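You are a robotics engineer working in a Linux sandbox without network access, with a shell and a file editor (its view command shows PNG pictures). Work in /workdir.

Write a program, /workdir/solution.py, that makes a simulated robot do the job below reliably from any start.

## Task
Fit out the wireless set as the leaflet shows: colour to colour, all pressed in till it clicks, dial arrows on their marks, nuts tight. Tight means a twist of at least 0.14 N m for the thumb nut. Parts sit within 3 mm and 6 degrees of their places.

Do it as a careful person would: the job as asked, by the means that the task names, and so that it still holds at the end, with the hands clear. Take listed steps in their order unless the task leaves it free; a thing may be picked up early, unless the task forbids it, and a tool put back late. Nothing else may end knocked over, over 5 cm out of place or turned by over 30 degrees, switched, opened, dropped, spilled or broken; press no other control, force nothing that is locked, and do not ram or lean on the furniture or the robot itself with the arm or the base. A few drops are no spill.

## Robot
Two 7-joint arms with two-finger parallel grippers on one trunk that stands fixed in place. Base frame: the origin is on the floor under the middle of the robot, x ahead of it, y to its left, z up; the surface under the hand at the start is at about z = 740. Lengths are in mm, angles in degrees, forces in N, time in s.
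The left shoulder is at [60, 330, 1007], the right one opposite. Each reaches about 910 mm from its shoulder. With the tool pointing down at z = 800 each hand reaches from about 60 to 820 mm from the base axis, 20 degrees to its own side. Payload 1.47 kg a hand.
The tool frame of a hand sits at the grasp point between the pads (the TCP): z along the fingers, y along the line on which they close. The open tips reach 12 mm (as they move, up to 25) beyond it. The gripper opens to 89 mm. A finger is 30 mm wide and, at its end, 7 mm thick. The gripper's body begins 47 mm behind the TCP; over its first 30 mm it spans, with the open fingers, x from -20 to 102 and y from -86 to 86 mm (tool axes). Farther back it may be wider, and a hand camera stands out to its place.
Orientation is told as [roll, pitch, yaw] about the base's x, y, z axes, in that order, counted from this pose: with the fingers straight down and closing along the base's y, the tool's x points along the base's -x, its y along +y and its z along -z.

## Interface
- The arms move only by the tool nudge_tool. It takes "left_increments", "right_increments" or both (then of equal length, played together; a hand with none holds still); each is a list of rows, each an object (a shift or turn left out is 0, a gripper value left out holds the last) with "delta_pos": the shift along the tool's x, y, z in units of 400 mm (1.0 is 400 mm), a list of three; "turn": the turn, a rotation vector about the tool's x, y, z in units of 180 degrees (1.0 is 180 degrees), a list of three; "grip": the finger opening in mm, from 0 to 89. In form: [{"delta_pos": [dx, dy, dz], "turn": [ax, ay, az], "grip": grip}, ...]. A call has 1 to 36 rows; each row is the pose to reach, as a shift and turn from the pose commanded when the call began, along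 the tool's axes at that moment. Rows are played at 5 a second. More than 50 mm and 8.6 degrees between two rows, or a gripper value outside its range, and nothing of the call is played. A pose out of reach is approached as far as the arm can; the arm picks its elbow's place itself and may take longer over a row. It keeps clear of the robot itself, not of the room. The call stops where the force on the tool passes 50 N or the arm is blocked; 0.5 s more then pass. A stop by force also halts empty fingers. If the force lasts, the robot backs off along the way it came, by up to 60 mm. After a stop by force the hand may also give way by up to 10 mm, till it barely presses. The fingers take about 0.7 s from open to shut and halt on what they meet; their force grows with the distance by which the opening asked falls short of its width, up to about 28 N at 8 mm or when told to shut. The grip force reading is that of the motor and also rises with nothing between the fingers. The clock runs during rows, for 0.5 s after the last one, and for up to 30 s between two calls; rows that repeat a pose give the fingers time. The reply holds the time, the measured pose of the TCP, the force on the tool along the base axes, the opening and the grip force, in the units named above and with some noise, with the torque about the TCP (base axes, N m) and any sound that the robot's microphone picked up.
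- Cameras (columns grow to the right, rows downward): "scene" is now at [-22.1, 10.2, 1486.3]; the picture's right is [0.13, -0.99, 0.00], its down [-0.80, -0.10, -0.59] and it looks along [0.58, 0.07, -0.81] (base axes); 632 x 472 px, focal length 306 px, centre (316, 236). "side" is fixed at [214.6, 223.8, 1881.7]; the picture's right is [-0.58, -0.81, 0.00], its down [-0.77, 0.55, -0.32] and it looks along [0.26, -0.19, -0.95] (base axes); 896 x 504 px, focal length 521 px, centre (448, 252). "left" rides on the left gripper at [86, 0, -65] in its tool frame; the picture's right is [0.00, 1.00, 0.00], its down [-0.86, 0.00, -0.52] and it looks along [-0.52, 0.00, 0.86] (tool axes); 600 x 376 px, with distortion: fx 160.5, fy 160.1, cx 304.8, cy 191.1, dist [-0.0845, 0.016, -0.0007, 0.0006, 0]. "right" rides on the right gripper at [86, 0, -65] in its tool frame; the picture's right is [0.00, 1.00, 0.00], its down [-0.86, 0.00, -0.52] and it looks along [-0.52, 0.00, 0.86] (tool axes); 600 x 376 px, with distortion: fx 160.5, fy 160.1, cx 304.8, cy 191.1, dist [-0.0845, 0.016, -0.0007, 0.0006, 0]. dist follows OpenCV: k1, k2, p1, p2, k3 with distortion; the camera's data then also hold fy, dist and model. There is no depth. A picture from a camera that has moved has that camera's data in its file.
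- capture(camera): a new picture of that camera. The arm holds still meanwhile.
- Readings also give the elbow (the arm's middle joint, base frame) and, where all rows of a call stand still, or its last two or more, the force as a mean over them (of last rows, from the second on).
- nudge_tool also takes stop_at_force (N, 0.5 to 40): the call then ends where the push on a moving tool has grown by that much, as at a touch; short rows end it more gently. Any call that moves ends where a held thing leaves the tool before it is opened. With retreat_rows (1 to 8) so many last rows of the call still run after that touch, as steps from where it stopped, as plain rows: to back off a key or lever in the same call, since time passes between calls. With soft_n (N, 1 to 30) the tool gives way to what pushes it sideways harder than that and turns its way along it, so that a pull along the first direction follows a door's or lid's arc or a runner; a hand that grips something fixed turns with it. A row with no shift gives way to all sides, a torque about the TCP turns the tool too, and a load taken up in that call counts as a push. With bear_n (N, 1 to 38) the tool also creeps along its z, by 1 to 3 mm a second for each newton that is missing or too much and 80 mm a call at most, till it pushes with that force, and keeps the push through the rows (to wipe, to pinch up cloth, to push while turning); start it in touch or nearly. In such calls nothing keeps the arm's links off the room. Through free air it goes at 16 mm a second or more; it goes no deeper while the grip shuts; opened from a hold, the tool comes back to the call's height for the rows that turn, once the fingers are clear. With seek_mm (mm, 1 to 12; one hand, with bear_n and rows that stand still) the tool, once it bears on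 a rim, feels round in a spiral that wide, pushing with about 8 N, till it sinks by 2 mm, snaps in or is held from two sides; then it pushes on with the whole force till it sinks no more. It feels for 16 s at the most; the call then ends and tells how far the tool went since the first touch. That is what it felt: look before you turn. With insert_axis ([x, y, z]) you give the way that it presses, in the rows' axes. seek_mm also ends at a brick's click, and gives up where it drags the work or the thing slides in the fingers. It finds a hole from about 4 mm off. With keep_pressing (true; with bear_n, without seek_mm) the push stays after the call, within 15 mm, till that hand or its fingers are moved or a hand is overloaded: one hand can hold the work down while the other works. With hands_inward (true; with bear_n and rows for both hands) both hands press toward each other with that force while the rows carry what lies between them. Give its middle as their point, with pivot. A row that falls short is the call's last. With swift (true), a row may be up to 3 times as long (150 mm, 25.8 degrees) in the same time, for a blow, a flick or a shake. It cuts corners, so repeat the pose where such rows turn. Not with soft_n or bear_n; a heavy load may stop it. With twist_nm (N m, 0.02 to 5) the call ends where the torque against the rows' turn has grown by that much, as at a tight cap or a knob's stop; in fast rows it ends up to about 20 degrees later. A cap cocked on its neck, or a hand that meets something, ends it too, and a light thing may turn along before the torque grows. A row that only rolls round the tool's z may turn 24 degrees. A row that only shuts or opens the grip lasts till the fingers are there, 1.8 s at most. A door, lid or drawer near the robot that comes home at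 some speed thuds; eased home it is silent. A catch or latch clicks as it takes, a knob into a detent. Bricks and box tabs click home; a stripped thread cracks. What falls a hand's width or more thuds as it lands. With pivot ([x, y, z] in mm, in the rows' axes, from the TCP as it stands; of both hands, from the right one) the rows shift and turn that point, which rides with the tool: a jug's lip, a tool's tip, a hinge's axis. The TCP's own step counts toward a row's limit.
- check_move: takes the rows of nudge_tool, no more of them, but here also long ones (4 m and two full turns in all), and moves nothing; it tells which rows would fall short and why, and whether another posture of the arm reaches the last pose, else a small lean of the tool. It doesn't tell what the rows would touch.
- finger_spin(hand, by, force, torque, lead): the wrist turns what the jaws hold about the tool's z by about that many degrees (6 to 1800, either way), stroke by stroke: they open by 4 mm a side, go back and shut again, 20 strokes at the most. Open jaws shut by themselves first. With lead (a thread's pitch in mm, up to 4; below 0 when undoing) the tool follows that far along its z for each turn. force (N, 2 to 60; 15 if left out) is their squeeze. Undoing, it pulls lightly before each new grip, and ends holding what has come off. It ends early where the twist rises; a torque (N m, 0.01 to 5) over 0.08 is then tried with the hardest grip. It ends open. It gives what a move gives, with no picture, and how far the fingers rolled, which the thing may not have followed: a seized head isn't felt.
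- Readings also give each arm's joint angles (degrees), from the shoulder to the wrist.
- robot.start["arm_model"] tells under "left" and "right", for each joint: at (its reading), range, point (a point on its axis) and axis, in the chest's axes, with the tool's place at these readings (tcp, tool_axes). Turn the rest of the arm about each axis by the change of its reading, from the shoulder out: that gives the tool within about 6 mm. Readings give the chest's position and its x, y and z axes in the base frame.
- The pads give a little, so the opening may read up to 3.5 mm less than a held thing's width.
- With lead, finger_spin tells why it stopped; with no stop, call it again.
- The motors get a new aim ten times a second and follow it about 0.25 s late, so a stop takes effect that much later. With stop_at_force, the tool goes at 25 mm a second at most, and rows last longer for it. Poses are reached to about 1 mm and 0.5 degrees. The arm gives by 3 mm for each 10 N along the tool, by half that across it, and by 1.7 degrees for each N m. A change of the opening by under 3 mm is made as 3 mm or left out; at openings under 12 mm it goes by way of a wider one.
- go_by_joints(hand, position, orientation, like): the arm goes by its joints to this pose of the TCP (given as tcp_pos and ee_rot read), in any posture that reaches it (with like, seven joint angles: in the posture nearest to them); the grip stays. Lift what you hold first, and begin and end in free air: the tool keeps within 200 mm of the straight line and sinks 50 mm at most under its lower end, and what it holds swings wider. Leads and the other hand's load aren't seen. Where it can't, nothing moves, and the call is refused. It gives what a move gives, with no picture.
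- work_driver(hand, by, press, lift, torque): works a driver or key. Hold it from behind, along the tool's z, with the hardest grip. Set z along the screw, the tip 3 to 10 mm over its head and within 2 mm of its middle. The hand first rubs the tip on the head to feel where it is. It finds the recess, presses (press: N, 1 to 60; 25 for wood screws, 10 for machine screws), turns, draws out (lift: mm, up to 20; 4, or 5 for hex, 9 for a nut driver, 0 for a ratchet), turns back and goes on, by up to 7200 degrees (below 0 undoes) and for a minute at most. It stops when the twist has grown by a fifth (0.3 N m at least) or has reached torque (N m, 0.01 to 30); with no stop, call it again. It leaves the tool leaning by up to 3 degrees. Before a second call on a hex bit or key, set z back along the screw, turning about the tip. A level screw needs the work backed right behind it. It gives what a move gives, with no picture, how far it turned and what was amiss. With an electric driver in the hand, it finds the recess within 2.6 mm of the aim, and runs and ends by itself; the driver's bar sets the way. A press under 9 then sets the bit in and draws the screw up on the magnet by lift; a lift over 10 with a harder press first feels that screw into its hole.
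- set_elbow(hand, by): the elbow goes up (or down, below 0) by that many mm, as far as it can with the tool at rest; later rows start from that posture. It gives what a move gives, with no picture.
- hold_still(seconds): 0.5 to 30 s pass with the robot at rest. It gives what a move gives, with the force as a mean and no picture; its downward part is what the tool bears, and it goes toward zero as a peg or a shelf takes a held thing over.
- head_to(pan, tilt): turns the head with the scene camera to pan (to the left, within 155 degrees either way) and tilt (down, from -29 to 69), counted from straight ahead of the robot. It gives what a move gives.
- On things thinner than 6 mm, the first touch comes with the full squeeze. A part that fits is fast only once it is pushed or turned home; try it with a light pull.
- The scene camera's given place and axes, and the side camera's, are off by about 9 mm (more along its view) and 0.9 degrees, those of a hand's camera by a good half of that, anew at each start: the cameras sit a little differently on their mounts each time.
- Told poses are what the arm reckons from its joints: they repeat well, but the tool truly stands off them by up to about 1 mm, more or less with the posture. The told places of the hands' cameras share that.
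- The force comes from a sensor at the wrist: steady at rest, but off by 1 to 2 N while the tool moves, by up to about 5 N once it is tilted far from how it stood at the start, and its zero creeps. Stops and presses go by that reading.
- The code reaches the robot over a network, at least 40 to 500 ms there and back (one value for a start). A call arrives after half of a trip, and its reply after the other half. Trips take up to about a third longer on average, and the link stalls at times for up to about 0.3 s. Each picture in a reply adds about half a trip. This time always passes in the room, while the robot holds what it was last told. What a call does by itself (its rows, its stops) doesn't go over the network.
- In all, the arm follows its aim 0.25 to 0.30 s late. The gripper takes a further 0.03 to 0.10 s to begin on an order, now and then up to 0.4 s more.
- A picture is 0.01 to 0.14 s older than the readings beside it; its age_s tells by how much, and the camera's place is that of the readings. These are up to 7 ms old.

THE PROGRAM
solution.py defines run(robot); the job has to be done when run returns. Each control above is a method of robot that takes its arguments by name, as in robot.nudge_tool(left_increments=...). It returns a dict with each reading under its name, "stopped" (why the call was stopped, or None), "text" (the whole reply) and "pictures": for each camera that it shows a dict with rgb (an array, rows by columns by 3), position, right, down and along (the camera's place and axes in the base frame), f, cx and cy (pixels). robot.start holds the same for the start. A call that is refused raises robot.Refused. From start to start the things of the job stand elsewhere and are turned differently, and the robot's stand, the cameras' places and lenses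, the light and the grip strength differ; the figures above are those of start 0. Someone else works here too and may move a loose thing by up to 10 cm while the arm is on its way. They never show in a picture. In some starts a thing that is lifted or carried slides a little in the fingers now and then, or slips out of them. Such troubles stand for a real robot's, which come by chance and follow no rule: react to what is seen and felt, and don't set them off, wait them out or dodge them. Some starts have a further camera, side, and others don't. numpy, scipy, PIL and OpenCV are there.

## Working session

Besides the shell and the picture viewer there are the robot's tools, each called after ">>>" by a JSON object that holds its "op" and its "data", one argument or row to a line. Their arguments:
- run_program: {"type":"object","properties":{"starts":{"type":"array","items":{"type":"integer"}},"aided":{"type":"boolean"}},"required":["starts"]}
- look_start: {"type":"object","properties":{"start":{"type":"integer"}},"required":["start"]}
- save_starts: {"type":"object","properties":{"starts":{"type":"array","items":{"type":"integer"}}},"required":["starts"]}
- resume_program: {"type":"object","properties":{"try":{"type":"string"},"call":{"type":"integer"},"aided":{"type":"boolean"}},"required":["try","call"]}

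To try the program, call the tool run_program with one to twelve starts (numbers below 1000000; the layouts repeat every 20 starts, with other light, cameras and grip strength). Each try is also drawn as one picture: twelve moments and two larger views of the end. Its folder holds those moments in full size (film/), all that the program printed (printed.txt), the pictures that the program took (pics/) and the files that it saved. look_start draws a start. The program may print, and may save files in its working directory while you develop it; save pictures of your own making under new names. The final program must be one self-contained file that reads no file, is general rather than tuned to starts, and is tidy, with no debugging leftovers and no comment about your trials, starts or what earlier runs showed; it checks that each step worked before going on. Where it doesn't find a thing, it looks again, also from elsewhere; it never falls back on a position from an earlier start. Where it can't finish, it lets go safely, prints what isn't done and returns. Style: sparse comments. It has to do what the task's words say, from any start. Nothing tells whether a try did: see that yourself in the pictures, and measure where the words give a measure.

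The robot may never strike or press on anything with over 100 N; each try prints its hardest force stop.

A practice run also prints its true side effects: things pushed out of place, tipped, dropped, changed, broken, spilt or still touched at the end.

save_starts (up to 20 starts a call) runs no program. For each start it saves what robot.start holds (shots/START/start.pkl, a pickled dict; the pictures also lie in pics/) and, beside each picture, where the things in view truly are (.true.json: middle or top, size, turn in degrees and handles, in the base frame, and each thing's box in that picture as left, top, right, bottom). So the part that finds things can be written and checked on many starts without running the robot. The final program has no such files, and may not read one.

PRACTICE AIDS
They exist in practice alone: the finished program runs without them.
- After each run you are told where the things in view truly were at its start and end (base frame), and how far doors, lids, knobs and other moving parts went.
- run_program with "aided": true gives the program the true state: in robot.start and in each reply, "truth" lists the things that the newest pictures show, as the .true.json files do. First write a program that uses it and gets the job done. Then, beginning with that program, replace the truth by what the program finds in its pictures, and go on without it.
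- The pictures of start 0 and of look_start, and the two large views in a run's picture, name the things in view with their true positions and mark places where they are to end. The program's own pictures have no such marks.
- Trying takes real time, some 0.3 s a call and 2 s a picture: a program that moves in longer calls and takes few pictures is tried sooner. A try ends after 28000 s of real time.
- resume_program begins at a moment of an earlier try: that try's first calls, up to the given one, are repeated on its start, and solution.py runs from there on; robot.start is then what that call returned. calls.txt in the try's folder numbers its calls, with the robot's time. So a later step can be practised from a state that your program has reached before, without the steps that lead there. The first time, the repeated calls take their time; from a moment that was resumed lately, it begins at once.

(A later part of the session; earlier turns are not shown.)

```bash
cd /workdir && cat src/m_look.py && sed -n 1,80p src/j_arm.py
```

```text
# ---------------------------------------------------------------- looking

PARKED, MOST_SWEEPS = (330, 440, 1130), 30


def eye_pose(eye, yaw, down):
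    """The tool pose that brings its camera to this place, looking along the yaw and so many degrees down."""
    rot = spin(Z, yaw) @ spin(Y, np.subtract(down, 58.8)) @ TOOL_DOWN
    return pose(rot, eye - turned(rot, CAMERA[:3, 3]))


def way_out(arm, tool, width, world, length=45.0):
    """The freest straight way out of this pose for the fingers, as a shift."""
    angles = np.arange(-90, 91, 10)
    ways = spin(Y, angles) @ -Z @ tool[:3, :3].T
    frames = shifted(tool, ways[:, None] * (length * np.linspace(0.15, 1, 9) ** 2)[:, None])
    gaps = np.minimum(clearance(frames, finger_spheres(width), world), clearance(frames, BODY, world))
    merit = np.minimum(gaps, 4).min(axis=1) + np.minimum(gaps, 20).mean(axis=1) / 5 + ways[:, 2] - np.abs(angles) / 150
    return length * ways[np.argmax(merit - np.minimum(arm.reach(frames[:, -1], Solids())[0], 50) / 10)]


def stiff(shift, turn, rot=np.eye(3)):
    """A stiffness for refine, from how far a pose may be off along and about the axes of rot."""
    axes = np.kron(np.eye(2), rot)
    return axes @ np.diag(4 / np.square(np.r_[np.broadcast_to(shift, 3), np.broadcast_to(turn, 3)])) @ axes.T


def corrected(view, seen, true):
    """The view, moved so that what it showed at one frame lies at the other."""
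    view = copy(view)
    view.told = true @ inverse(seen) @ view.told
    return view


def unseen_side(views, place):
    """The slanting direction from the place that lies farthest from all the views."""
    ways = unit(circle(24) + 0.7 * Z)
    return ways[np.max([ways @ unit(view.eye - place) for view in views] or [ways[:, 0]], axis=0).argmin()]


def key_spin(kind, frame, views, cover, turns):
    """For each turn, how plainly the views show the pale stripe of a valve's key there."""
    stripe = (spin(Z, np.add.outer(turns, (-22, -3, 3, 22))) @ (13 * X))[:, :, None] + np.outer(np.arange(-33, -22, 2.0), Z)
    total, weight = np.zeros(len(turns)), 0.3
    for view in views:
        seen = shifted(frame, refine(kind.shape, frame[None], [view], (2, 1.5, 1), cover, stiff(1.0, 0.2))[0, :3, 3] - frame[:3, 3])
        points, eye = carry(seen, stripe.reshape(-1, 3)).reshape(stripe.shape), carry(inverse(seen), [view.eye])[0]
        light = view.tones(view.project(points))[0]
        ridge = light[:, 1:3].mean(axis=1) - light[:, ::3].max(axis=1)
        shown = view.shows(points, cover + kind.shape.solids.grown(-1).moved(seen)).all(axis=1)
        trust = shown * np.clip(3 * spin(Z, turns) @ X @ unit(eye * (1, 1, 0)) - 1.7, 0, 1)[:, None] * (130 / np.linalg.norm(eye)) ** 2
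        total, weight = total + (trust * np.clip(ridge, 0, 2)).mean(axis=1), weight + trust.mean(axis=1)
    return total / weight


def arrow_spin(kind, frame, views, cover, turns):
    """For each turn, how well the views' pictures of a dial's top match its arrow."""
    arrow = cv2.fillPoly(np.zeros((233, 233), np.uint8), [np.int32(np.multiply(ARROW, 8) + 116)], 1)
    arrow = cv2.GaussianBlur(arrow.astype(np.float32), (0, 0), 6)[::4, ::4]
    face, total, weight = level_grid(pose(), 14.5, 14.5, 11, 0.5), np.zeros(len(turns)), 0.05
    within = (np.linalg.norm(face[..., :2], axis=-1) < 14.5).astype(np.float32)
    for view in views:
        facing = dot(unit(view.eye - frame[:3, 3]), frame[:3, 2])
        if facing > 0.35 and view.shows(carry(frame, face[within > 0][::20]), cover).mean() > 0.85:
            plans = (view.sample(view.project(level_grid(frame @ pose(spin(Z, turn)), 17.5, 17.5, 11, 0.5))).mean(axis=-1) for turn in turns)
            trust = (facing * 150 / np.linalg.norm(view.eye - frame[:3, 3])) ** 2
            total += trust * np.nan_to_num([cv2.matchTemplate(plan, arrow, cv2.TM_CCOEFF_NORMED, mask=within).max() for plan in plans], posinf=0)
            weight += trust
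    return np.maximum(total / weight, 0) ** 2 * 0.6


def best_spin(kind, frame, views, cover, span=180):
    """The frame spun about its axis to where the arrow or key shows, and how plainly it shows."""
    turns = np.arange(-span, span, 1.0)
    scores = (key_spin if kind.sort == "valve" else arrow_spin)(kind, frame, views, cover, turns)
    return frame @ pose(spin(Z, turns[ndimage.gaussian_filter1d(scores, 2, mode="wrap").argmax()])), scores.max()


class Lookout:
    """Keeps track of where things are, and moves the arms among them."""

    def __init__(self, robot):
        self.state = dict(robot.start, clicks=0, pops=0)
        self.arms = [Arm(robot, hand, self.state) for hand in HANDS]
        self.arms[0].other, self.arms[1].other = self.arms[::-1]
        self.parts = [Part(seat.kind) for seat in leaflet()]
        self.room, self.planner, self.ghosts, self.sweeps = None, None, [], 0

    def loose(self):
        return [part for part in self.parts if not part.seat]

    def world(self, arm):
        things = self.planner.world() if self.planner else box((200, 1500), (-1500, 1500), (0, 1010))
        return things + arm.other.solids()

    def cover(self, part):
        """What may hide the part from a camera."""
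        return self.planner.world(part).grown(-0.7).near(part.frame[:3, 3], 200)

    def go(self, arm, tool, then=None, stages=9):
        """Travel to the tool pose, in a posture that also suits the pose that is to follow."""
        world = self.world(arm)
        first, (q,) = arm.reach((tool if then is None else then)[None], world, arm.q, 2.5)
        second, (q,) = arm.reach(tool[None], world, q, 1.25, 6.0)
        if np.isinf(first + second):
            raise Trouble("out of reach")
        arm.travel(q, tool, world, self.room.inside if arm.load else None, stages)

    def park(self, arm):
        tools = pose(spin(Z, np.arange(0, 360, 30)) @ TOOL_DOWN, np.multiply(PARKED, (1, arm.side, 1)))
        for _ in range(5):
            with suppress(Trouble):
                if np.linalg.norm((arm.tool - tools[0])[:3, 3]) > 20:
                    self.go(arm, tools[arm.reach(tools, Solids(), arm.q, cling=3.0)[0].argmin()])
                return
            arm.nudge(shifted(arm.aim, way_out(arm, arm.tool, arm.width, self.world(arm), 60)), stop_at_force=6, step=5)
        raise Trouble(f"the {arm.hand} arm is hemmed in")

    def use(self, arm):
        """Have the other arm keep out of this one's way."""
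        if not arm.other.load:
            self.park(arm.other)

    def peek(self, arm, tool, room=0.0):
        """A picture from this pose, raised till the hand has so much room; none if the arm can't get there."""
        with suppress(Trouble):
            if arm.load:
                return []
            self.use(arm)
            if arm.width < 85:
                arm.grip(89)
            tools = shifted(tool, np.outer(np.arange(0, 150, 5), Z))
            self.go(arm, tools[np.argmax(clearance(tools, np.r_[arm.spheres(), BETWEEN_FINGERS], self.planner.world()) > room)], stages=3)
            return [arm.capture()]
        return []

    def overview(self):
        """Views from high above, and the case's frame as they show it."""
        views = []
        for x, apart, yaw, down in ((314, 330, 0, 59), (560, 340, 180, 79), (480, 250, 180, 85), (640, 420, 180, 70)):
            for arm in self.arms:
                with suppress(Trouble):
                    self.go(arm, eye_pose([x, 70 + arm.side * apart, 1160], yaw, down))
                    views.append(arm.capture())
            if len(views) >= 4:
                cases, likeness = spot_case(views)
                if likeness > 0.24 - 0.01 * len(views):
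                    return views, cases[0]
        raise Trouble("the set was not found")

    def view_panel(self, case):
        views = []
        for arm in self.arms:
            for yaw, down in ((-100, 60), (-140, 85), (180, 50), (130, 85), (90, 75)):
                eye = case[:3, 3] + (-20, 80 * arm.side, PANEL) - 195 * spin(Z, arm.side * yaw) @ spin(Y, down) @ X
                views += self.peek(arm, eye_pose(np.minimum(eye, (self.room.far - 45, 1e4, 1e4)), arm.side * yaw, down), 38)
        return views

    def tune_cameras(self, case):
        """Calibrate the hands' cameras on the panel; gives the case's frame."""
        views, guesses, cameras = [], [case], [arm.camera for arm in self.arms]
        for _ in range(2):
            views += self.view_panel(guesses[0])
            with suppress(Trouble):
                guesses = [spot_case(views)[0][0], case]
                case = tune(views, guesses, cameras)
                for camera in cameras:
                    balance(views, case, camera)
                return case
        raise Trouble("the panel was not recognised")

    def survey(self):
        """Find the set and the parts; look closer at what is doubtful, and again for what is missing."""
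        views, case = self.overview()
        room = self.room = Room(case)
        room.extras = box((0, 1500), (-1500, 1500), (0, 865))
        self.planner = Planner(room, self.arms, self.parts)
        room.case = self.tune_cameras(case)
        room.trays = np.array([find_tray(views, room.case, end) for end in (-1, 1)])
        low = self.sweep()
        room.measure(views + low)
        room.measure_back(views + low, Solids())
        self.find(self.parts, low)
        room.measure_back(views + low, union(part.solids for part in self.parts))
        for tries in range(3):
            for part in self.parts:
                if part.frame is not None and part.score < part.kind.sure * (1.15 if tries == 0 and "cream" in part.kind.name else 0.95):
                    with suppress(Trouble):
                        self.inspect(part)
            if tries == 2 or all(part.frame is not None for part in self.parts):
                break
            self.review()
        found = [part for part in self.parts if part.frame is not None]
        room.measure_back(views + low, union(part.solids for part in found))
        room.holders = union(HOLDERS[part.kind.name].moved(levelled(part.kind, part.frame)) for part in found
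                             if part.kind.name in HOLDERS and room.level(part.frame[:3, 3]) == TRAY)

    def sweep(self):
        """Low views all over the table, from other places each time."""
        (_, right, _), (far, left, _) = self.room.spread()
        ahead, aside, down = ((0, 0, 74), (-40, 70, 88), (20, -60, 58))[self.sweeps % 3]
        self.sweeps += 1
        xs, ys = far + ahead - np.array([50, 150, 250, 350]), np.linspace(left + 30, right - 30, 6) + aside
        lanes = [(self.arms[0], ys[2::-1]), (self.arms[1], ys[3:])]
        return [view for arm, own in lanes for lane, y in enumerate(own) for x in xs[::(-1) ** lane]
                for view in self.peek(arm, eye_pose([x, y, 898 + down], 180, down), 25 if self.sweeps > 1 else 10)]

    def find(self, parts, views, near=None, ghosts=()):
        """Look for these parts in the views, all over the table or about a place, but not where the ghosts are."""
        room = self.room
        low, high = np.array([room.near, room.right, 0]), np.array([room.far + 70, room.left, PANEL + 1 if self.sweeps > 1 else TRAY + 1])
        if near is not None:
            low, high = np.maximum(low, near - 170), np.r_[np.minimum(high, near + 170)[:2], PANEL + 1]
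        for part in parts:
            part.frame = None
        if parts and views and np.all(high - low > 40):
            find_parts(parts, [part for part in self.parts if part not in parts] + list(ghosts), views, room, low, high)

    def take_views(self, tools, rays, cost, count, wanted):
        """Pictures from the cheapest of these tool poses, along rays that lie far apart; the first ones from about the wanted sides."""
        arms, holder = [arm for arm in self.arms if not arm.load], union(arm.solids() for arm in self.arms if arm.load)
        spheres = np.r_[finger_spheres(89)[np.r_[0:8, 34:46]], BODY, BETWEEN_FINGERS]
        tips, views = carry(tools, spheres[:8, :3]), []
        cost[(clearance(tools, spheres, self.planner.world() + holder.grown(25) + TRUNK) < 15) | np.any(tips[..., 2] < self.room.level(tips) + 40, axis=1)] = np.inf
        for _ in range(count + 4):
            total = cost + (angle_between(-rays, wanted[len(views)]) / 12 if len(views) < len(wanted) else 0)
            best = np.argsort(total)[:200]
            costs = np.array([arm.reach(tools[best], self.room.walls() + holder.grown(30), arm.q)[0] + total[best]
                              + 2 * (bool(views) and arm.camera is not views[-1].camera) for arm in arms])
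            if np.isinf(costs.min()):
                break
            arm, pick = arms[costs.min(axis=1).argmin()], best[costs.min(axis=0).argmin()]
            new = self.peek(arm, tools[pick])
            if arm.other.load and not new:
                self.park(arm)
            cost += (9 if new else 2) * np.maximum(1 - angle_between(rays, rays[pick]) / 100, 0) ** 2
            cost[pick], views = np.inf, views + new
            if len(views) == count:
                break
        return views

    def look(self, place, size, count, without=(), wanted=(), downs=(35, 52, 70), distances=(90, 125, 170)):
        """Pictures of a place from several sides."""
        yaw, down, distance, aside, lower = np.array(list(itertools.product(range(0, 360, 30), downs, distances, (-35, 0, 35), (0, 15, 30)))).T
        rays, cover = spin(Z, yaw) @ spin(Y, down) @ X, self.planner.world(*without).grown(-0.7).near(place, 200)
        eyes, points = place - rays * (distance + size)[:, None], place + np.r_[circle(5) * 0.6, [0.4 * Z]] * size
        cost = distance / 40 + np.abs(aside) / 50 + (lower > 15) / 3 + 8 * cover.hide(*np.broadcast_arrays(points, eyes[:, None])).mean(axis=1)
        return self.take_views(eye_pose(eyes, yaw + aside, down + lower), rays, cost, count, wanted)

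    def look_at_load(self, arm):
        """The other hand's pictures of what this one holds: across the fingers, between them, and from a third side."""
        part, axes = arm.load, arm.tool[:3, (1, 0)].T
        yaw, down, roll, distance, lower = np.array(list(itertools.product(range(0, 360, 20), (-20, 5, 30), range(0, 360, 90), (80, 110, 150, 200), (-30, 0)))).T
        aims = pose(spin(Z, yaw) @ spin(Y, down) @ spin(X, roll), part.frame[:3, 3])
        tools = aims @ eye_pose(-np.outer(distance + part.kind.size, X), 0, lower)
        points, eyes = np.broadcast_arrays(carry(part.frame, part.kind.shape.skin[::12, :3]), (tools @ CAMERA)[:, None, :3, 3])
        cost = distance / 25 + 4 * gripper_solids(arm.width + 2).moved(arm.tool).hide(points, eyes).mean(axis=1)
        cost[tools[:, 2, 2] > 0.36] = np.inf
        return self.take_views(tools, aims[:, :3, 0], cost, 3, -arm.side * np.sign(axes[:, 1:2]) * axes)

    def size_up(self, part, views):
        """Fit the part afresh near where it was taken to be; gives whether it is there."""
        kind, place = part.kind, part.frame[:3, 3]
        cover, ground = self.cover(part), self.planner.ground(part).near(place, 90)
        if part.socketed or not views:
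            return part.socketed
        fits = [polish(kind, part.frame[None], views, cover, ground)]
        if kind.sort == "coil":
            fits.append(polish(kind, fits[0][0] @ pose(spin(X, np.arange(20, 360, 20))), views, cover, ground))
        if fits[0][1] < kind.sure or kind.sort in ("nut", "knob", "dial", "plug"):
            patch = kind.patches[0]
            fits.append(fit_at(kind, patch, carry(fits[0][0], patch.anchors).mean(axis=0), views, cover, ground))
        frame, part.score = max(fits, key=lambda fit: fit[1])
        part.score *= belief(kind, frame, self.room)
        there = part.score > kind.sure * max(0.6, 0.8 - 0.05 * part.troubles)
        if there:
            part.frame = frame
        return there

    def inspect(self, part):
        """Make sure of the poses of the part and its neighbours from close by; gives the views."""
        kind, place, axis = part.kind, part.frame[:3, 3], part.frame[:3, 2]
        ends = [axis + 0.6 * Z, 0.6 * Z - axis] if kind.name == "knob" and abs(axis[2]) < 0.6 else []
        views = self.look(place, kind.size, 3, without=[part], wanted=ends)
        there = self.size_up(part, views)
        if 0.5 * kind.sure < part.score < 0.9 * kind.sure:
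            views += self.look(place, kind.size, 2, without=[part], wanted=[unseen_side(views, place)])
            there = self.size_up(part, views)
        if not there:
            ghost = Part(kind, part.frame)
            self.seek_near(part, place)
            if part.frame is None or part.score < 0.8 * kind.sure or np.linalg.norm(part.frame[:3, 3] - place) > 4:
                self.ghosts.append(ghost)
                raise Trouble(f"the {kind.name} was not where it had been seen")
        for other in self.loose():
            if other is not part and other.solids.distance(place) < kind.size + 35 and not self.size_up(other, views):
                frame = other.frame
                self.find([other], views, place)
                other.frame = other.frame if other.frame is not None and other.score > other.kind.sure else frame
        return views

    def find_key(self, part, views):
        """Spin the part's frame to its arrow or key; gives whether that was seen."""
        valve, hinted = part.kind.sort == "valve", False
        if part.frame[2, 2] < (0.97 if valve else 0.3):
            return False
        place, enough = part.frame[:3, 3] - 25 * valve * Z, 0.7 if valve else 0.3
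        for _ in range(5):
            frame, plainness = best_spin(part.kind, part.frame, views, self.cover(part))
            if plainness > enough:
                part.frame = frame
                return True
            hinted = valve and plainness > 0.08 and not hinted
            enough = 0.3 if hinted else enough
            side = frame[:3, 0] + 0.7 * Z if hinted else unseen_side(views, place)
            views += self.look(place, 15 if valve else part.kind.size, 1, without=[part], wanted=[side])
        return False

    def seek_near(self, part, place):
        place = place * (1, 1, 0) + (self.room.level(place) + 15) * Z
        self.find([part], self.look(place, 70, 4, downs=(55, 75), distances=(130, 160)), place)

    def follow_case(self, views):
        """The case's frame as these views show it; as it was, if they don't."""
        case, plain = self.room.case, 40 + 30 * len(views)
        cover = union(part.solids for part in self.parts).grown(1).moved(inverse(case))
        seen, agreeing = calibrate(views, case, (), (5, 3, 2), cover)
        if agreeing.sum() < 1.5 * plain:
            fits = [calibrate(views, guess, (), (14, 10, 7, 5, 3, 2), cover) for guess in [case] + spot_case(views, case)[0]]
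            elsewhere, more = max(fits, key=lambda fit: fit[1].sum())
            if more.sum() > max(plain, 1.5 * agreeing.sum()):
                return elsewhere
        return seen if agreeing.sum() > max(plain - 35, len(agreeing) / 2) else case

    def move_case(self, case):
        for part in self.parts:
            if part.seat or part.socketed:
                part.frame = case @ inverse(self.room.case) @ part.frame
        self.room.case = case

    def track_case(self):
        views = self.look(self.room.case[:3, 3] + PANEL * Z, 0, 3, downs=(55, 75), distances=(230, 260))
        self.move_case(self.follow_case(views))

    def review(self):
        """Sweep the table again: follow the case, check the loose parts and look for the missing ones."""
        views = self.sweep()
        self.move_case(self.follow_case(best_views(views, self.room.case[:3, 3] + PANEL * Z, Solids(), 6)))
        lost = [part for part in self.loose() if part.frame is None or not self.size_up(part, best_views(views, part.frame[:3, 3], self.cover(part), 6))]
        self.find(lost, views, ghosts=self.ghosts)
        self.ghosts = []

    def locate(self, kind):
        """The loose part of this kind that was seen best; sweeps the table for it if need be."""
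        for tries in range(4):
            seen = [part for part in self.loose() if part.kind is kind and part.frame is not None]
            if seen:
                return max(seen, key=lambda part: part.score - part.troubles / 10)
            if tries < 3 and self.sweeps < MOST_SWEEPS:
                self.review()
        return None


# ---------------------------------------------------------------- the arms

CAMERA = pose(np.array([[0, 1, 0], [-0.8551, 0, -0.5184], [-0.5184, 0, 0.8551]]).T, [86, 0, -65])
BODY = np.array([(x, y, -63, 17) for x in (-6, 6) for y in (-33, 0, 33)]
                + [(0, -20, -105, 33), (0, 20, -105, 33), (0, 0, -145, 46), (0, 0, -200, 47), (0, 0, -255, 50), (92, 0, -74, 19), (62, 0, -105, 18)], float)
BETWEEN_FINGERS = np.array([(0, y, 3, 9) for y in (-24, 0, 24)], float)
LIMB = np.array([np.eye(7)[a] * (1 - share) + np.eye(7)[b] * share
                 for a, b, share in ((4, 3, 0), (4, 3, 0.25), (4, 3, 0.5), (4, 3, 0.75), (4, 3, 1), (2, 0, 0.1), (2, 0, 0.5))])
LIMB_RADII = np.array([70, 62, 62, 62, 68, 62, 62.0])
TRUNK = post(75, 700, 1070, 60, 330) + post(75, 700, 1070, 60, -330) + post(60, 700, 1560, -30, 0) + box((-300, 160), (-700, 700), (0, 745))


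def finger_spheres(width):
    """Centres and radii of spheres that fill both fingers; the first eight are the tips' corners."""
    finger = [(x, y, 0, 0) for x in (-15, 15) for y in (0, 7)] + [(x, 3.5, 3.5, 3.5) for x in (-11.5, -4, 4, 11.5)]
    finger += [(x, 4.5, back, 4.5) for x in (-10.5, 0, 10.5) for back in (12, 22, 33)]
    finger += [(x, 8.5, back, 8.5) for x in (-5, 5) for back in (48, 61)] + [(0, 19, 62, 10), (0, 31, 72, 11)]
    return np.array([(x, side * (width / 2 + y), tip_reach(width) - back, r) for x, y, back, r in finger for side in (-1, 1)])


FINGERS = np.array([finger_spheres(width) for width in range(90)])


def gap_spheres(width):
    return np.array([(x, 0, tip_reach(width) - back, min(width / 2, 7)) for x in (-8, 8) for back in (10, 22, 34, 46, 58)])


def clearance(frames, spheres, world):
    return np.min(world.distance(carry(frames, spheres[..., :3])) - spheres[..., 3], axis=-1)


def balls(centres, radii):
    return Solids(pose(pos=centres), np.outer(radii, (0.95, 0.95, 0.9)), np.ones(len(radii)))


class Arm:
    def __init__(self, robot, hand, state):
        self.robot, self.hand, self.state, self.camera = robot, hand, state, Camera()
        self.kin = Kinematics(robot.start["arm_model"][hand], pose(np.array(state["chest axes"]).T, state["chest position"]))
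        self.side = np.sign(self.kin.shoulder[1])
        self.aim, self.stopped, self.trail = self.tool, None, [self.q] * 8
        self.load, self.hold, self.grasp, self.other = None, None, None, None

    @property
    def tool(self):
        return pose(from_angles(self.state[f"{self.hand}_ee_rot"]), self.state[f"{self.hand}_tcp_pos"])

    @property
    def q(self):
        return np.array(self.state[f"{self.hand}_joint angles"], float)

    @property
    def width(self):
        return self.state[f"{self.hand}_grip_width"]

    @property
    def force(self):
        return np.array(self.state[f"{self.hand}_contact_force"])

    @property
    def caught(self):
        return self.load is not None and self.force[2] < -11

    @property
    def clicks(self):
        return self.state["clicks"]

    def call(self, control, **arguments):
        try:
            reply = getattr(self.robot, control)(**arguments)
        except self.robot.Refused as refusal:
            raise Trouble(f"{control} was refused: {refusal}") from None
        self.state.update({key: value for key, value in reply.items() if key.startswith(HANDS)})
        self.listen(reply)
        self.stopped = reply["stopped"]
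        if self.load:
            self.load.frame = self.tool @ self.hold

    def listen(self, reply):
        heard = " ".join(line for line in reply["text"].splitlines() if line.startswith("heard"))
```

```bash
cd /workdir && sed -n 80,285p src/j_arm.py && cat mk.sh fakeall.sh && cat dev/ed.py
```

```text
        heard = " ".join(line for line in reply["text"].splitlines() if line.startswith("heard"))
        self.state["clicks"] += "snap" in heard or "click" in heard
        self.state["pops"] += "pop" in heard

    def capture(self):
        reply = self.robot.capture(camera=self.hand)
        self.listen(reply)
        return View(self.camera, reply["pictures"][self.hand], self.tool, self.width)

    def rows(self, targets, grip=None, step=30.0):
        """Rows that lead from the commanded pose through the targets."""
        frames = [self.aim]
        for target in targets:
            start, way = frames[-1], untwist(inverse(frames[-1]) @ target)
            count = int(max(1, np.ceil(np.linalg.norm(way[:3]) / step), np.ceil(np.linalg.norm(way[3:]) / min(8, step))))
            frames += [between(start, target, (k + 1) / count) for k in range(count)]
        if len(frames) > 37:
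            return self.rows(targets, grip, step * 1.1)
        ways = [untwist(inverse(self.aim) @ frame) for frame in frames[1:]]
        extra = {} if grip is None else {"grip": float(np.clip(grip, 0, 89))}
        return [{"delta_pos": (way[:3] / 400).tolist(), "turn": (way[3:] / 180).tolist(), **extra} for way in ways]

    def arrive(self, target):
        miss = untwist(inverse(target) @ self.tool)
        there = not self.stopped and np.linalg.norm(miss[:3]) < 1.6 and np.linalg.norm(miss[3:]) < 1
        self.aim = target if there else self.tool
        return there

    def nudge(self, *targets, grip=None, step=30.0, **options):
        """Move in straight lines; gives whether the tool got there."""
        self.call("nudge_tool", **{f"{self.hand}_increments": self.rows(targets, grip, step)}, **options)
        return self.arrive(targets[-1])

    def move(self, *targets, grip=None, step=10.0):
        """Move through free air, and make up for a miss."""
        if not (self.nudge(*targets, grip=grip, step=step) or self.stopped):
            self.nudge(targets[-1], step=step)
        if self.stopped:
            raise Trouble(f"the {self.hand} hand was stopped: {self.stopped}")

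    def bear(self, force, seek):
        """Feel downward for a hole and push into it."""
        down = (-self.aim[2, :3]).tolist()
        self.call("nudge_tool", **{f"{self.hand}_increments": self.rows([self.aim] * 3)}, bear_n=force, seek_mm=seek, insert_axis=down)
        self.aim = self.tool

    def touch(self, depth, force=4):
        """Go down slowly, by so much at most, till something is felt."""
        self.nudge(shifted(self.aim, -depth * Z), stop_at_force=force, step=1.3)

    def push(self, force, depth=12.0):
        """Press down in steps till it clicks, steering against the arm's sideways give; gives how far the tool sank."""
        start, zero, clicks = self.tool, self.force, self.clicks
        target = shifted(self.aim, -5 * Z)
        for _ in range(14):
            self.nudge(target, target, step=2.5)
            self.aim = self.tool if self.stopped else target
            load, sunk = self.force - zero, start[2, 3] - self.tool[2, 3]
            here = shifted(start, -sunk * Z)
            if self.stopped or self.clicks > clicks or load[2] > force - 1.5 or sunk > depth:
                break
            lead = untwist(inverse(self.tool) @ shifted(target, 0.3 * load * (1, 1, 0)))
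            target = here @ twist(lead * min(load[2] + 8, force) / load[2]) if load[2] > 4 else shifted(target, -4 * Z)
        stopped = self.stopped
        self.nudge(here, step=5)
        self.stopped = self.stopped or stopped
        return sunk

    def grip(self, width):
        self.call("nudge_tool", **{f"{self.hand}_increments": [{"grip": float(np.clip(width, 0, 89))}]})

    def spheres(self):
        load = [] if self.load is None else [np.pad(carry(self.hold, self.load.kind.shape.skin[::5, :3]), ((0, 0), (0, 1)), constant_values=3)]
        return np.concatenate([finger_spheres(self.width)[np.r_[0:8, 34:46]], BODY] + load)

    def solids(self):
        limb = balls(LIMB @ self.kin.forward(self.q)[1], LIMB_RADII)
        hand = (gripper_solids(self.width) + balls(BODY[6:, :3], BODY[6:, 3])).moved(self.tool)
        return limb + hand + (self.load.solids if self.load else Solids())

    def limb_clearance(self, places, world):
        return np.min((world + TRUNK).distance(LIMB[:5] @ places) - LIMB_RADII[:5], axis=-1)

    def reach(self, tools, world, near=None, step=10.0, cling=1.0, spare=4.0):
        """For each tool pose the cost of its best posture (infinite without one), and that posture."""
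        costs, best = np.full(len(tools), np.inf), np.zeros((len(tools), 7))
        index, q, slack = self.kin.postures(tools, step) if len(tools) else ([], None, None)
        if not len(index):
            return costs, best
        places, room = self.kin.forward(q)[1], np.minimum(q - self.kin.low, self.kin.high - q)
        cost = (np.sum((np.maximum(25 - room, 0) / 12) ** 2, axis=1) + (np.maximum(30 - slack, 0) / 16) ** 2 + (np.maximum(slack - 390, 0) / 45) ** 2
                + (np.maximum(20 - np.abs(q[:, 5]), 0) / 12) ** 2 + (np.maximum(1300 - places[:, 3, 2], 0) / 170) ** 2
                + (np.maximum(-55 - q[:, 5], 0) / 8) ** 2 + (np.maximum(8 - np.abs(q[:, 1]), 0) / 8) ** 2 + (q[:, 2] / 80) ** 2 + np.abs(q[:, 4]) / 200)
        if near is not None:
            cost += cling * (np.max(np.abs(q - near), axis=1) / 100 + np.sum(np.abs(q - near)[:, :6], axis=1) / 300)
        order = np.lexsort((cost, index))
        order = order[(np.arange(len(order)) - np.searchsorted(index[order], index[order]) < 6) & (slack[order] > spare) & (room[order].min(axis=1) > 6)]
        order = order[self.limb_clearance(places[order], world[(world.halves.max(axis=1) > 50) | (world.frames[:, 2, 3] > 920)]) > 8][::-1]
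        costs[index[order]], best[index[order]] = cost[order], q[order]
        return costs, best

    def room_at(self, q, world):
        """The tool's places in these postures, and how far the arm keeps from things and from itself."""
        tools, places = self.kin.forward(q)
        spheres = self.spheres()
        points = carry(tools, spheres[:, :3])
        own = np.linalg.norm(points[:, :, None] - (LIMB[3:] @ places)[:, None], axis=-1) - LIMB_RADII[3:]
        hand = np.minimum((world + TRUNK).distance(points), own.min(axis=-1) + 20) - spheres[:, 3]
        return tools[:, :3, 3], np.minimum(hand.min(axis=-1), self.limb_clearance(places, world))

    def way_cost(self, a, b, world, bounds):
        """What it costs to turn the joints evenly from a to b: more for passing near things, infinite for coming too near."""
        turn = np.abs(b - a).max()
        points, gap = self.room_at(np.linspace(a, b, int(turn / 4) + 3), world)
        gone = np.linspace(0, 1, len(gap)) * (np.linalg.norm(points[-1] - points[0]) + turn)
        need, wish = (np.minimum(most, np.minimum(gap[0] + rate * gone, gap[-1] + rate * gone[::-1]) - 3) for most, rate in ((16, 0.1), (45, 0.25)))
        outside = 0 if bounds is None else np.sum(~bounds(points) & (np.minimum(gone, gone[::-1]) > 70))
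        return turn + 40 + np.maximum(wish - gap, 0).sum() + 30 * outside if np.all(gap >= need) else np.inf

    def stations(self, start, goal, world, spare):
        """Postures by which a way may pass: above its ends, high over the table, where the arm came by, and so many at random."""
        dice, found = np.random.default_rng(spare), []
        for q, tool in zip((start, goal), self.kin.forward([start, goal])[0]):
            inward = unit((np.array([480, self.side * 100, 0]) - tool[:3, 3]) * (1, 1, 0))
            lifts = shifted(tool, np.array([(up * Z + aside * inward) for up in (0, 50, 110, 190, 280) for aside in (0, 60, 140)])[1:])
            found += [self.reach(lifts, world, q, 4.0, 3.0)]
        high = pose(spin(Z, np.arange(0, 360, 45))[:, None] @ TOOL_DOWN, [(430, self.side * y, 1080) for y in (0, 180, 360)])
        found += [self.reach(high.reshape(-1, 4, 4), world, (start + goal) / 2)]
        anywhere = np.linspace(start, goal, spare) + dice.normal(0, 25, (spare, 7))
        anywhere = anywhere[(self.kin.margin(anywhere) > 8) & np.all(self.kin.forward(anywhere)[0][:, (0, 2), 3] > (230, 900), axis=1)]
        postures = np.concatenate([q[np.isfinite(cost)] for cost, q in found] + [anywhere, self.trail[-8:]])
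        points, gap = self.room_at(postures, world)
        return postures[(gap > np.where(np.arange(len(gap))[::-1] < 8, 12, 20)) & (points[:, 2] < 1250)]

    def find_way(self, goal, world, bounds):
        """The postures along the cheapest clear way to the goal; a stretch is checked only once a way needs it."""
        start = self.q
        if self.way_cost(start, goal, world, bounds) < np.abs(goal - start).max() + 80:
            return [goal]
        for spare in (0, 400):
            nodes = [start, goal, *self.stations(start, goal, world, spare)]
            costs, known = np.abs(np.array(nodes)[:, None] - nodes).max(axis=-1) + 40, set()
            while len(known) < 200 + spare:
                before, way = dijkstra(costs, indices=1, return_predecessors=True)[1], [0]
                while way[-1] not in (1, -9999):
                    way.append(before[way[-1]])
                if way[-1] != 1:
                    break
                unknown = [pair for pair in zip(way, way[1:]) if pair not in known]
                if not unknown:
                    return [nodes[k] for k in way[1:]]
                for a, b in sorted(unknown, key=min):
                    costs[a, b] = costs[b, a] = self.way_cost(nodes[a], nodes[b], world, bounds)
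                    known.add((a, b))
                    if np.isinf(costs[a, b]):
                        break
        raise Trouble("no clear way")

    def astray(self, q):
        """Whether the arm is far from this posture; the first and third joints may stand in for each other."""
        off = self.q - q
        return np.abs(np.r_[off[[1, 3, 4, 5, 6]], off[0] + off[2], off[0] / 3]).max() > 15

    def swing(self, q, tool):
        """Go by the joints, in stages short enough to keep near straight lines and, with the wrist bent back, to this posture."""
        path, turn = self.kin.forward(np.linspace(self.q, q, 11))[0], np.abs(q - self.q).max()
        points = path[:, :3, 3]
        bulge = np.linalg.norm(points - np.linspace(points[0], points[-1], 11), axis=1).max()
        if bulge < 140 and points[:, 2].min() > points[[0, -1], 2].min() - 30 and (q[5] > -55 or turn < 30):
            with suppress(Trouble):
                self.call("go_by_joints", hand=self.hand, position=tool[:3, 3].tolist(), orientation=to_angles(tool[:3, :3]), like=q.tolist())
                return self.arrive(tool)
        if turn < 30:
            before, after = self.room_at(np.array([self.q, q]), self.other.solids())[1]
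            if after < min(before, 70):
                raise Trouble("the arms would come too close")
            return self.nudge(*path[2:-1:2], tool, step=20, stop_at_force=8)
        half = (self.q + q) / 2
        self.swing(half, path[5])
        if not (self.stopped or self.astray(half)):
            self.swing(q, tool)

    def travel(self, q, tool, world, bounds, stages):
        """Follow a clear way of at most so many stages to the tool pose, planning anew where the arm strays from it."""
        if self.caught:
            raise Trouble("the load is caught")
        for _ in range(3):
            way = self.find_way(q, world, bounds)
            if len(way) > stages:
                raise Trouble("the way is too winding")
            for via in way:
                self.trail.append(self.q)
                force, target = self.force, tool if via is q else self.kin.forward(via)[0]
                self.swing(via, target)
                if np.linalg.norm(self.force - force) > 8 and np.linalg.norm((self.tool - target)[:3, 3]) > 3 and not self.stopped:
                    self.nudge(shifted(self.aim, 20 * unit(self.force - force)), step=5)
                    self.stopped = "it met something"
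                if self.stopped:
                    raise Trouble(f"the {self.hand} arm was stopped: {self.stopped}")
                if self.astray(via):
                    break
            if np.abs(untwist(inverse(tool) @ self.tool)).max() < 5:
                return
        raise Trouble(f"the {self.hand} arm did not get there")


# mk.sh [SUBSETS expr | clean]
cd /workdir; rm -f /tmp/claim_*
cat src/*.py > solution.py
if [ "$1" != clean ]; then (cat dev/trace.py; echo "SUBSETS = ${1:-None}"; cat dev/wrap.py) >> solution.py; fi
python -c "import ast;ast.parse(open('solution.py').read())"; wc -l solution.py
export OMP_NUM_THREADS=1
cd /workdir; echo $@ | tr ' ' '\n' | xargs -P2 -I{} sh -c 'python dev/fake.py {} > /tmp/fake{}.out 2>&1'
for n in $@; do echo "$n $(tail -1 /tmp/fake$n/log.txt | cut -d' ' -f3-9) | $(cat /tmp/fake$n.out | tr '\n' ' ' | sed 's/Not done: //g' | cut -c1-300) | $(grep -h "~ \|FAKE" /tmp/fake$n/log.txt | sed 's/^ *//; s/UNREACHED.*//; s/~ //' | cut -c1-34 | sort | uniq -c | tr -s ' ' | tr '\n' ';')"; done
def sub(f,a,b):
    f='/workdir/'+(f if '/' in f else __import__('glob').glob(f'/workdir/src/{f}_*.py')[0][9:])
    s=open(f).read(); assert s.count(a)==1,(f,a,s.count(a)); open(f,'w').write(s.replace(a,b))
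def cut(f,a,b,new):
    f='/workdir/'+(f if '/' in f else __import__('glob').glob(f'/workdir/src/{f}_*.py')[0][9:])
    s=open(f).read(); assert s.count(a)==1,(f,a,s.count(a)); i=s.index(a); j=s.index(b,i+1) if b else len(s); open(f,'w').write(s[:i]+new+s[j:])
```

```bash
cd /workdir && cp -r src dev/src_bak12 && sed -n 1,75p src/l_plan.py && grep -n "valve" src/k_grasp.py src/f_shape.py
```

```text
# ---------------------------------------------------------------- planning

@dataclass(eq=False)
class Seat:
    """Where a part belongs, in the case's frame; how far above that it enters, and below what height it is surely in."""
    kind: Kind
    frame: np.ndarray
    entry: float
    snug: float
    done: bool = False

    @property
    def snaps(self):
        return self.kind.name not in ("link", "nut")


def leaflet():
    upright = np.eye(3)
    steps = [("link", np.mean(STUDS, axis=0), 829.5, 17, 5, upright)]
    steps += [("nut", stud, 839.2, 12, 9, upright) for stud in STUDS]
    steps += [("cartridge", CLIPS, 828, 15, 6, spin(Y, 90))]
    steps += [("knob", shaft, 832, 13, 8, upright) for shaft in KNOB_SHAFTS]
    steps += [("dial", shaft, 832, 13, 8, upright) for shaft in DIAL_SHAFTS]
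    steps += [(f"{paint} plug", place, 839.2, 11, 6.5, upright) for paint, *place in PLUG_SOCKETS]
    steps += [(f"{paint} coil", place, 844.5 + COIL_RADII[paint], 12, 7, upright) for paint, *place in COIL_SOCKETS]
    steps += [(f"{paint} valve", place, 867, 17, 6.5, spin(Z, -90)) for paint, *place in VALVE_SOCKETS]
    return [Seat(KINDS[name], pose(rot, [*place, z]), entry, snug) for name, place, z, entry, snug, rot in steps]


@dataclass
class Grip:
    arm: Arm
    frame: np.ndarray
    width: float
    askew: bool = False


@dataclass
class Move:
    """A part's way from where it lies to a seat or a resting place, by one grip or by two with a change of hands."""
    cost: float = np.inf
    grips: tuple = ()
    target: np.ndarray = None
    seat: Seat = None


def like_misses(part, tools):
    """The extra cost of tool poses that are turned like those in which the part was missed."""
    return sum(3 * np.exp(-(angle_between(tools[..., :3, 2], tool[:3, 2]) ** 2 + wrap(angle_between(tools[..., :3, 1], tool[:3, 1]), 180) ** 2) / 30 ** 2)
               for tool in part.missed)


class Planner:
    def __init__(self, room, arms, parts):
        self.room, self.arms, self.parts, self.dice = room, arms, parts, np.random.default_rng(0)

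    def ground(self, *without):
        held = [arm.load for arm in self.arms]
        return self.room.ground() + union(part.solids for part in self.parts if part not in (*without, *held))

    def world(self, *without):
        return self.ground(*without) + self.room.fittings() + self.room.walls()

    def takings(self, part, *without):
        """The costs of the grasps where the part lies."""
        start, grasps = levelled(part.kind, part.frame), part.kind.grasps
        return grasps.judge(start, self.world(part, *without), self.arms) + like_misses(part, (start @ grasps.copies)[:, None] @ grasps.frames)

    def snatch(self, part):
        """The cost and grip by which to get a part out of a tight place; the fingers may stand askew and turn it as they shut."""
        world, hull = self.world(part).near(part.frame[:3, 3], 700), carry(part.frame, part.kind.shape.hull)
        axis, best = part.frame[:3, 2 if part.kind.round else 0], (np.inf, None)
        for turn, width, (points, length), _ in grips_of(part.kind.name):
            if not np.allclose(turn, np.eye(3)):
                continue
src/k_grasp.py:24:    if name.endswith("valve"):
src/f_shape.py:112:def valve_shape(paint, extra):
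src/f_shape.py:134:    "silver valve": valve_shape("mirror", 0), "blue valve": valve_shape("blue", 0), "orange valve": valve_shape("orange", 12),
```

```bash
cd /workdir && sed -n 1,50p src/k_grasp.py && sed -n 108,137p src/f_shape.py && sed -n 70,110p src/l_plan.py
```

```text
# ---------------------------------------------------------------- grasps

def stretch_of(low, high):
    """Contact points along a part's axis, and the length that each stands for."""
    count = max(3, round((high - low) / 2))
    return np.outer(low + (np.arange(count) + 0.5) / count * (high - low), Z), (high - low) / count


def annulus(inner, outer, step):
    points = level_grid(pose(), outer, outer, 0, step).reshape(-1, 3)
    radii = np.linalg.norm(points, axis=1)
    return points[(radii >= inner) & (radii <= outer)][:, (0, 2, 1)], step ** 2 / 8


def grips_of(name):
    """Where the pads can take a part: the turn that brings y onto the closing line, the width, the contact, and a cost."""
    across, endwise, sideways = np.eye(3), spin(X, 90), spin(Z, 90)
    if name == "link":
        return [(across, 16, (np.array([(x, 0, z) for x in range(-44, 45, 4) for z in (-1.5, 0, 1.5)]), 1.6), 0)]
    if name.endswith("coil"):
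        radius, (line, length) = COIL_RADII[name.split()[0]], stretch_of(-9, 9)
        return [(sideways, 19, annulus(15, radius - 1, 4), 0)] + [(spin(X, turn), 2 * radius, (line[:, ::-1], length), 0.8 + abs(turn) / 40)
                                                                  for turn in (0, -22, 22, -44, 44)]
    if name.endswith("valve"):
        widest = 31 if name.startswith("orange") else 20
        return [(across, 43.5, (stretch_of(widest - 5, widest + 5)[0], 2.8), 0), (across, 26, stretch_of(-47, -21), 3)]
    if name.endswith("plug"):
        return [(across, 14, stretch_of(-7, 17), 0), (endwise, 37.7, annulus(0, 3, 1.5), 2)]
    return {"nut": [(across, 21.7, stretch_of(-3.3, 7.5), 0), (across, 14, stretch_of(-7.5, -3.3), 0), (endwise, 15, annulus(2.5, 7, 2), 1)],
            "cartridge": [(across, 12.2, stretch_of(-27, 27), 0)],
            "knob": [(across, 24, stretch_of(-11.3, 10.6), 0), (endwise, 22.8, annulus(3, 11, 3), 1)],
            "dial": [(across, 34.4, stretch_of(-7, 10.3), 0), (across, 61.6, (stretch_of(-11.3, -9.8)[0], 1.5), 2)]}[name]


def grip_risk(tools, fingers, world, place):
    """What it costs that the hand comes near things in these poses; over 50 where it would touch them."""
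    close = world.near(place, 135)
    flat = (np.abs(close.frames[:, 2, 2]) > 0.999) & (close.halves[:, 0] > 50) & (close.frames[:, 2, 3] + close.halves[:, 2] < place[2])
    low, near, body = clearance(tools, fingers[:, :16], close[flat]), np.zeros(len(tools)), np.zeros(len(tools))
    up = low > -3
    low[up] = clearance(tools[up], fingers[up], close[flat])
    near[up] = np.minimum(clearance(tools[up], fingers[up], close[~flat]), 4 + low[up])
    body[up] = clearance(tools[up], BODY, (world + TRUNK).near(place, 330))
    touch = np.maximum(0.7 - np.minimum(low, near), 0) + np.maximum(3 - body, 0)
    return np.maximum(2 - low, 0) / 2 + (np.maximum(5 - near, 0) / 3) ** 2 + (np.maximum(15 - body, 0) / 10) ** 2 + 50 * (touch > 0) + 8 * touch


def pad_cost(across, deep, length):
    """For contact points so far across and behind the finger tips: how much of each the pads cover, and what that grip costs."""
    contact = np.clip(np.minimum(15 - np.abs(across), np.minimum(deep, 37 - deep)), 0, 5) / 5 * length
    return Shape(4).lathe([(0, -19, "brass"), (1.8, -19, "brass"), (1.8, -8, paint), (6.5, -8, paint), (7, 5, paint), (6.9, 16, paint),
                           (5.2, 18.7, paint), (0, 18.7, paint)])


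def valve_shape(paint, extra):
    neck = [(13.1, -12), (17.2, 0), (20.7, 12)]
    dome = [(21.9, 20), (20.6, 28), (18.9, 32), (16.6, 36), (12.7, 40), (7, 43.3), (1.8, 45)]
    bulb = [(r, z + extra * (z + 20.5) / 40.5, paint) for r, z in neck] + [(r, z + extra, paint) for r, z in dome]
    top, collar = (-18.2, "none") if paint == "mirror" else (-20.6, paint)  # a mirror makes the base look longer
    shape = Shape(5).lathe([(0, -48, "brown"), (12.9, -48, "brown"), (12.9, top, "brown"), (12.2, top + 0.1, collar)] + bulb)
    return shape.lathe([(1.7, 45 + extra, paint), (1.1, 52 + extra, paint)], solid=False)


ARROW = [(0, 14), (-5.6, 3), (-2.3, 3), (-2.3, -12), (2.3, -12), (2.3, 3), (5.6, 3)]
COIL_RADII = {"green": 36, "red": 32, "cream": 28}
SHAPES = {
    "link": Shape(6).block((-45, 45), (-7.9, 7.9), (-2.4, 2.4), "copper"),
    "nut": Shape(3.5).lathe([(0, -7.5, "hole"), (2.2, -7.5, "brass"), (7, -7.5, "brass"), (7, -3.3, "brass"), (10.8, -3.3, "brass"),
                             (11, 7.5, "brass"), (2.2, 7.5, "hole"), (0, 7.5, "hole")]),
    "cartridge": Shape(4).lathe([(0, -28.3, "silver"), (5.6, -28.3, "silver"), (5.7, -18.4, "cream"), (6.1, -17, "cream"), (6.1, 17, "cream"),
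                                 (5.7, 18.4, "silver"), (5.6, 28.3, "silver"), (0, 28.3, "silver")]),
    "knob": Shape(4).lathe([(0, -11.3, "hole"), (2.5, -11.3, "cream"), (12, -11.3, "cream"), (12, 10.6, "cream"), (0, 11.5, "cream")]),
    "dial": Shape(7).lathe([(0, -11.3, "black"), (30.8, -11.3, "black"), (30.8, -9.8, "black"), (16.8, -7.8, "black"), (16.7, 10.3, "black"),
                            (0, 11, "black")]).decal(ARROW, [(0, 9), (-2.2, 5.5), (2.2, 5.5), (0, 0), (0, -5), (0, -9)], 11, "white", "black"),
    **{f"{paint} plug": plug_shape(paint) for paint, _, _ in PLUG_SOCKETS},
    **{f"{paint} coil": coil_shape(paint, radius) for paint, radius in COIL_RADII.items()},
    "silver valve": valve_shape("mirror", 0), "blue valve": valve_shape("blue", 0), "orange valve": valve_shape("orange", 12),
}


        """The cost and grip by which to get a part out of a tight place; the fingers may stand askew and turn it as they shut."""
        world, hull = self.world(part).near(part.frame[:3, 3], 700), carry(part.frame, part.kind.shape.hull)
        axis, best = part.frame[:3, 2 if part.kind.round else 0], (np.inf, None)
        for turn, width, (points, length), _ in grips_of(part.kind.name):
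            if not np.allclose(turn, np.eye(3)):
                continue
            spine, tip = carry(part.frame, points), tip_reach(width)
            spread = np.array([180, 60, 35, 1, 14, 8])
            tries = self.dice.uniform(-1, 1, (4000, 6)) * spread + (0, 0, 0, 0, 0, 8)
            for share in (0.2, 0.15, 0.1, 0.06, 0.04, 0.02, 0.01):
                yaw, lean, roll, along, aside, depth = tries.T
                rots = spin(Z, yaw) @ spin(Y, lean) @ spin(X, roll) @ TOOL_DOWN
                anchors = spine.mean(axis=0) + np.outer(along, spine[-1] - spine[0]) / 2
                tools = pose(rots, anchors - turned(rots, np.c_[aside, 0 * aside, tip - depth]))
                x, y, z = np.moveaxis(carry(inverse(tools), hull), -1, 0)
                y = y * (np.abs(x) < 17) * (z < tip + 1)
                tools, widths = shifted(tools, rots[:, :, 1] * (y.max(axis=1) + y.min(axis=1))[:, None] / 2), np.ptp(y, axis=1)
                x, _, z = np.moveaxis(carry(inverse(tools), spine), -1, 0)
                fingers = np.concatenate([FINGERS[round(width) + 0 * widths.astype(int), :8], FINGERS[np.minimum(widths + 6, 89).astype(int)]], axis=1)
                cost = (pad_cost(x, tip - z, length)[1] + (np.degrees(np.arcsin(np.abs(rots[:, :, 1] @ axis))) / 35) ** 2 + np.maximum(widths - 82, 0) * 50
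                        + grip_risk(tools, fingers, world, part.frame[:3, 3]) + like_misses(part, tools) + (roll / 30) ** 2 + (lean / 60) ** 2)
                order = np.argsort(cost)[:400]
                costs = cost[order] + [np.minimum(arm.reach(shifted(tools[order], 25 * Z), world, spare=6)[0], 80) for arm in self.arms]
                arm, pick = np.divmod(costs.argmin(), len(order))
                if costs.min() < min(best[0], 14):
                    best = costs.min(), Grip(self.arms[arm], inverse(part.frame) @ tools[order[pick]], widths[order[pick]], True)
                tries = np.repeat(tries[order[np.argsort(costs.min(axis=0))[:50]]], 24, axis=0)
                tries += self.dice.normal(0, share, tries.shape) * np.minimum(spread, 90) * self.dice.uniform(0, 2, (len(tries), 1))
        return best

    def join(self, part, taking, giving, target, keyed):
        """The best move, given the costs of the grasps where the part lies and at the target."""
        grasps, spare = part.kind.grasps, inverse(part.frame) @ levelled(part.kind, part.frame)
        free = giving if keyed else np.broadcast_to(giving.min(axis=1, keepdims=True), giving.shape)
        total = taking + free
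        arm, index = np.divmod(total.argmin(), total[0].size)
        cost, holds = total.min(), [(arm, index)]
        for first, second in ((0, 1), (1, 0)):
            if taking[first].min() + free[second].min() + 4.5 < cost:
                pair, take, give = grasps.hand_over(taking[first], free[second], self.dice)
                if pair + 3 < cost:
```

```bash
cd /workdir && ls runs | head -100 | tr '\n' ' '; echo; ls runs/024_1174* | head; grep -m12 -n "valve" runs/024_1174*/log.txt | cut -c1-220; cat dev/trace.py | head -70
```

```text
002_start0 003_start0 004_start0 005_start0 005_start20 005_start40 006_start102 006_start114 007_start100 007_start101 007_start103 007_start104 007_start105 007_start106 007_start107 007_start108 007_start109 008_start110 008_start111 008_start112 008_start113 008_start115 008_start116 008_start117 008_start118 008_start119 009_start201 009_start203 009_start204 009_start205 009_start208 009_start209 009_start211 009_start215 009_start216 010_start301 010_start303 010_start308 010_start309 010_start311 010_start313 010_start314 010_start316 010_start317 010_start318 012_start400 012_start402 012_start405 012_start406 012_start407 012_start409 012_start410 012_start411 012_start412 012_start414 012_start415 012_start419 013_start409 014_start500 014_start502 014_start503 014_start504 014_start507 014_start509 014_start510 014_start511 014_start514 014_start515 014_start517 014_start519 015_start600 015_start601 015_start604 015_start605 015_start606 015_start608 015_start609 015_start612 015_start613 015_start615 015_start616 015_start618 016_start700 016_start702 016_start703 016_start706 016_start707 016_start709 016_start710 016_start711 016_start712 016_start714 016_start717 016_start719 017_start702 018_start801 018_start803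 018_start804 018_start805 018_start807 


TRACE_LOOK = 'track_case survey sweep find inspect size_up seek_near find_key review'
TRACE_HAND = 'close_on study_hold show_hold let_go hand_over lay_down'
TRACE_FIT = 'recover advance insert key_in feel_in press_home tighten height_in set_arrow'ls: cannot access 'runs/024_1174*': No such file or directory
grep: runs/024_1174*/log.txt: No such file or directory
```

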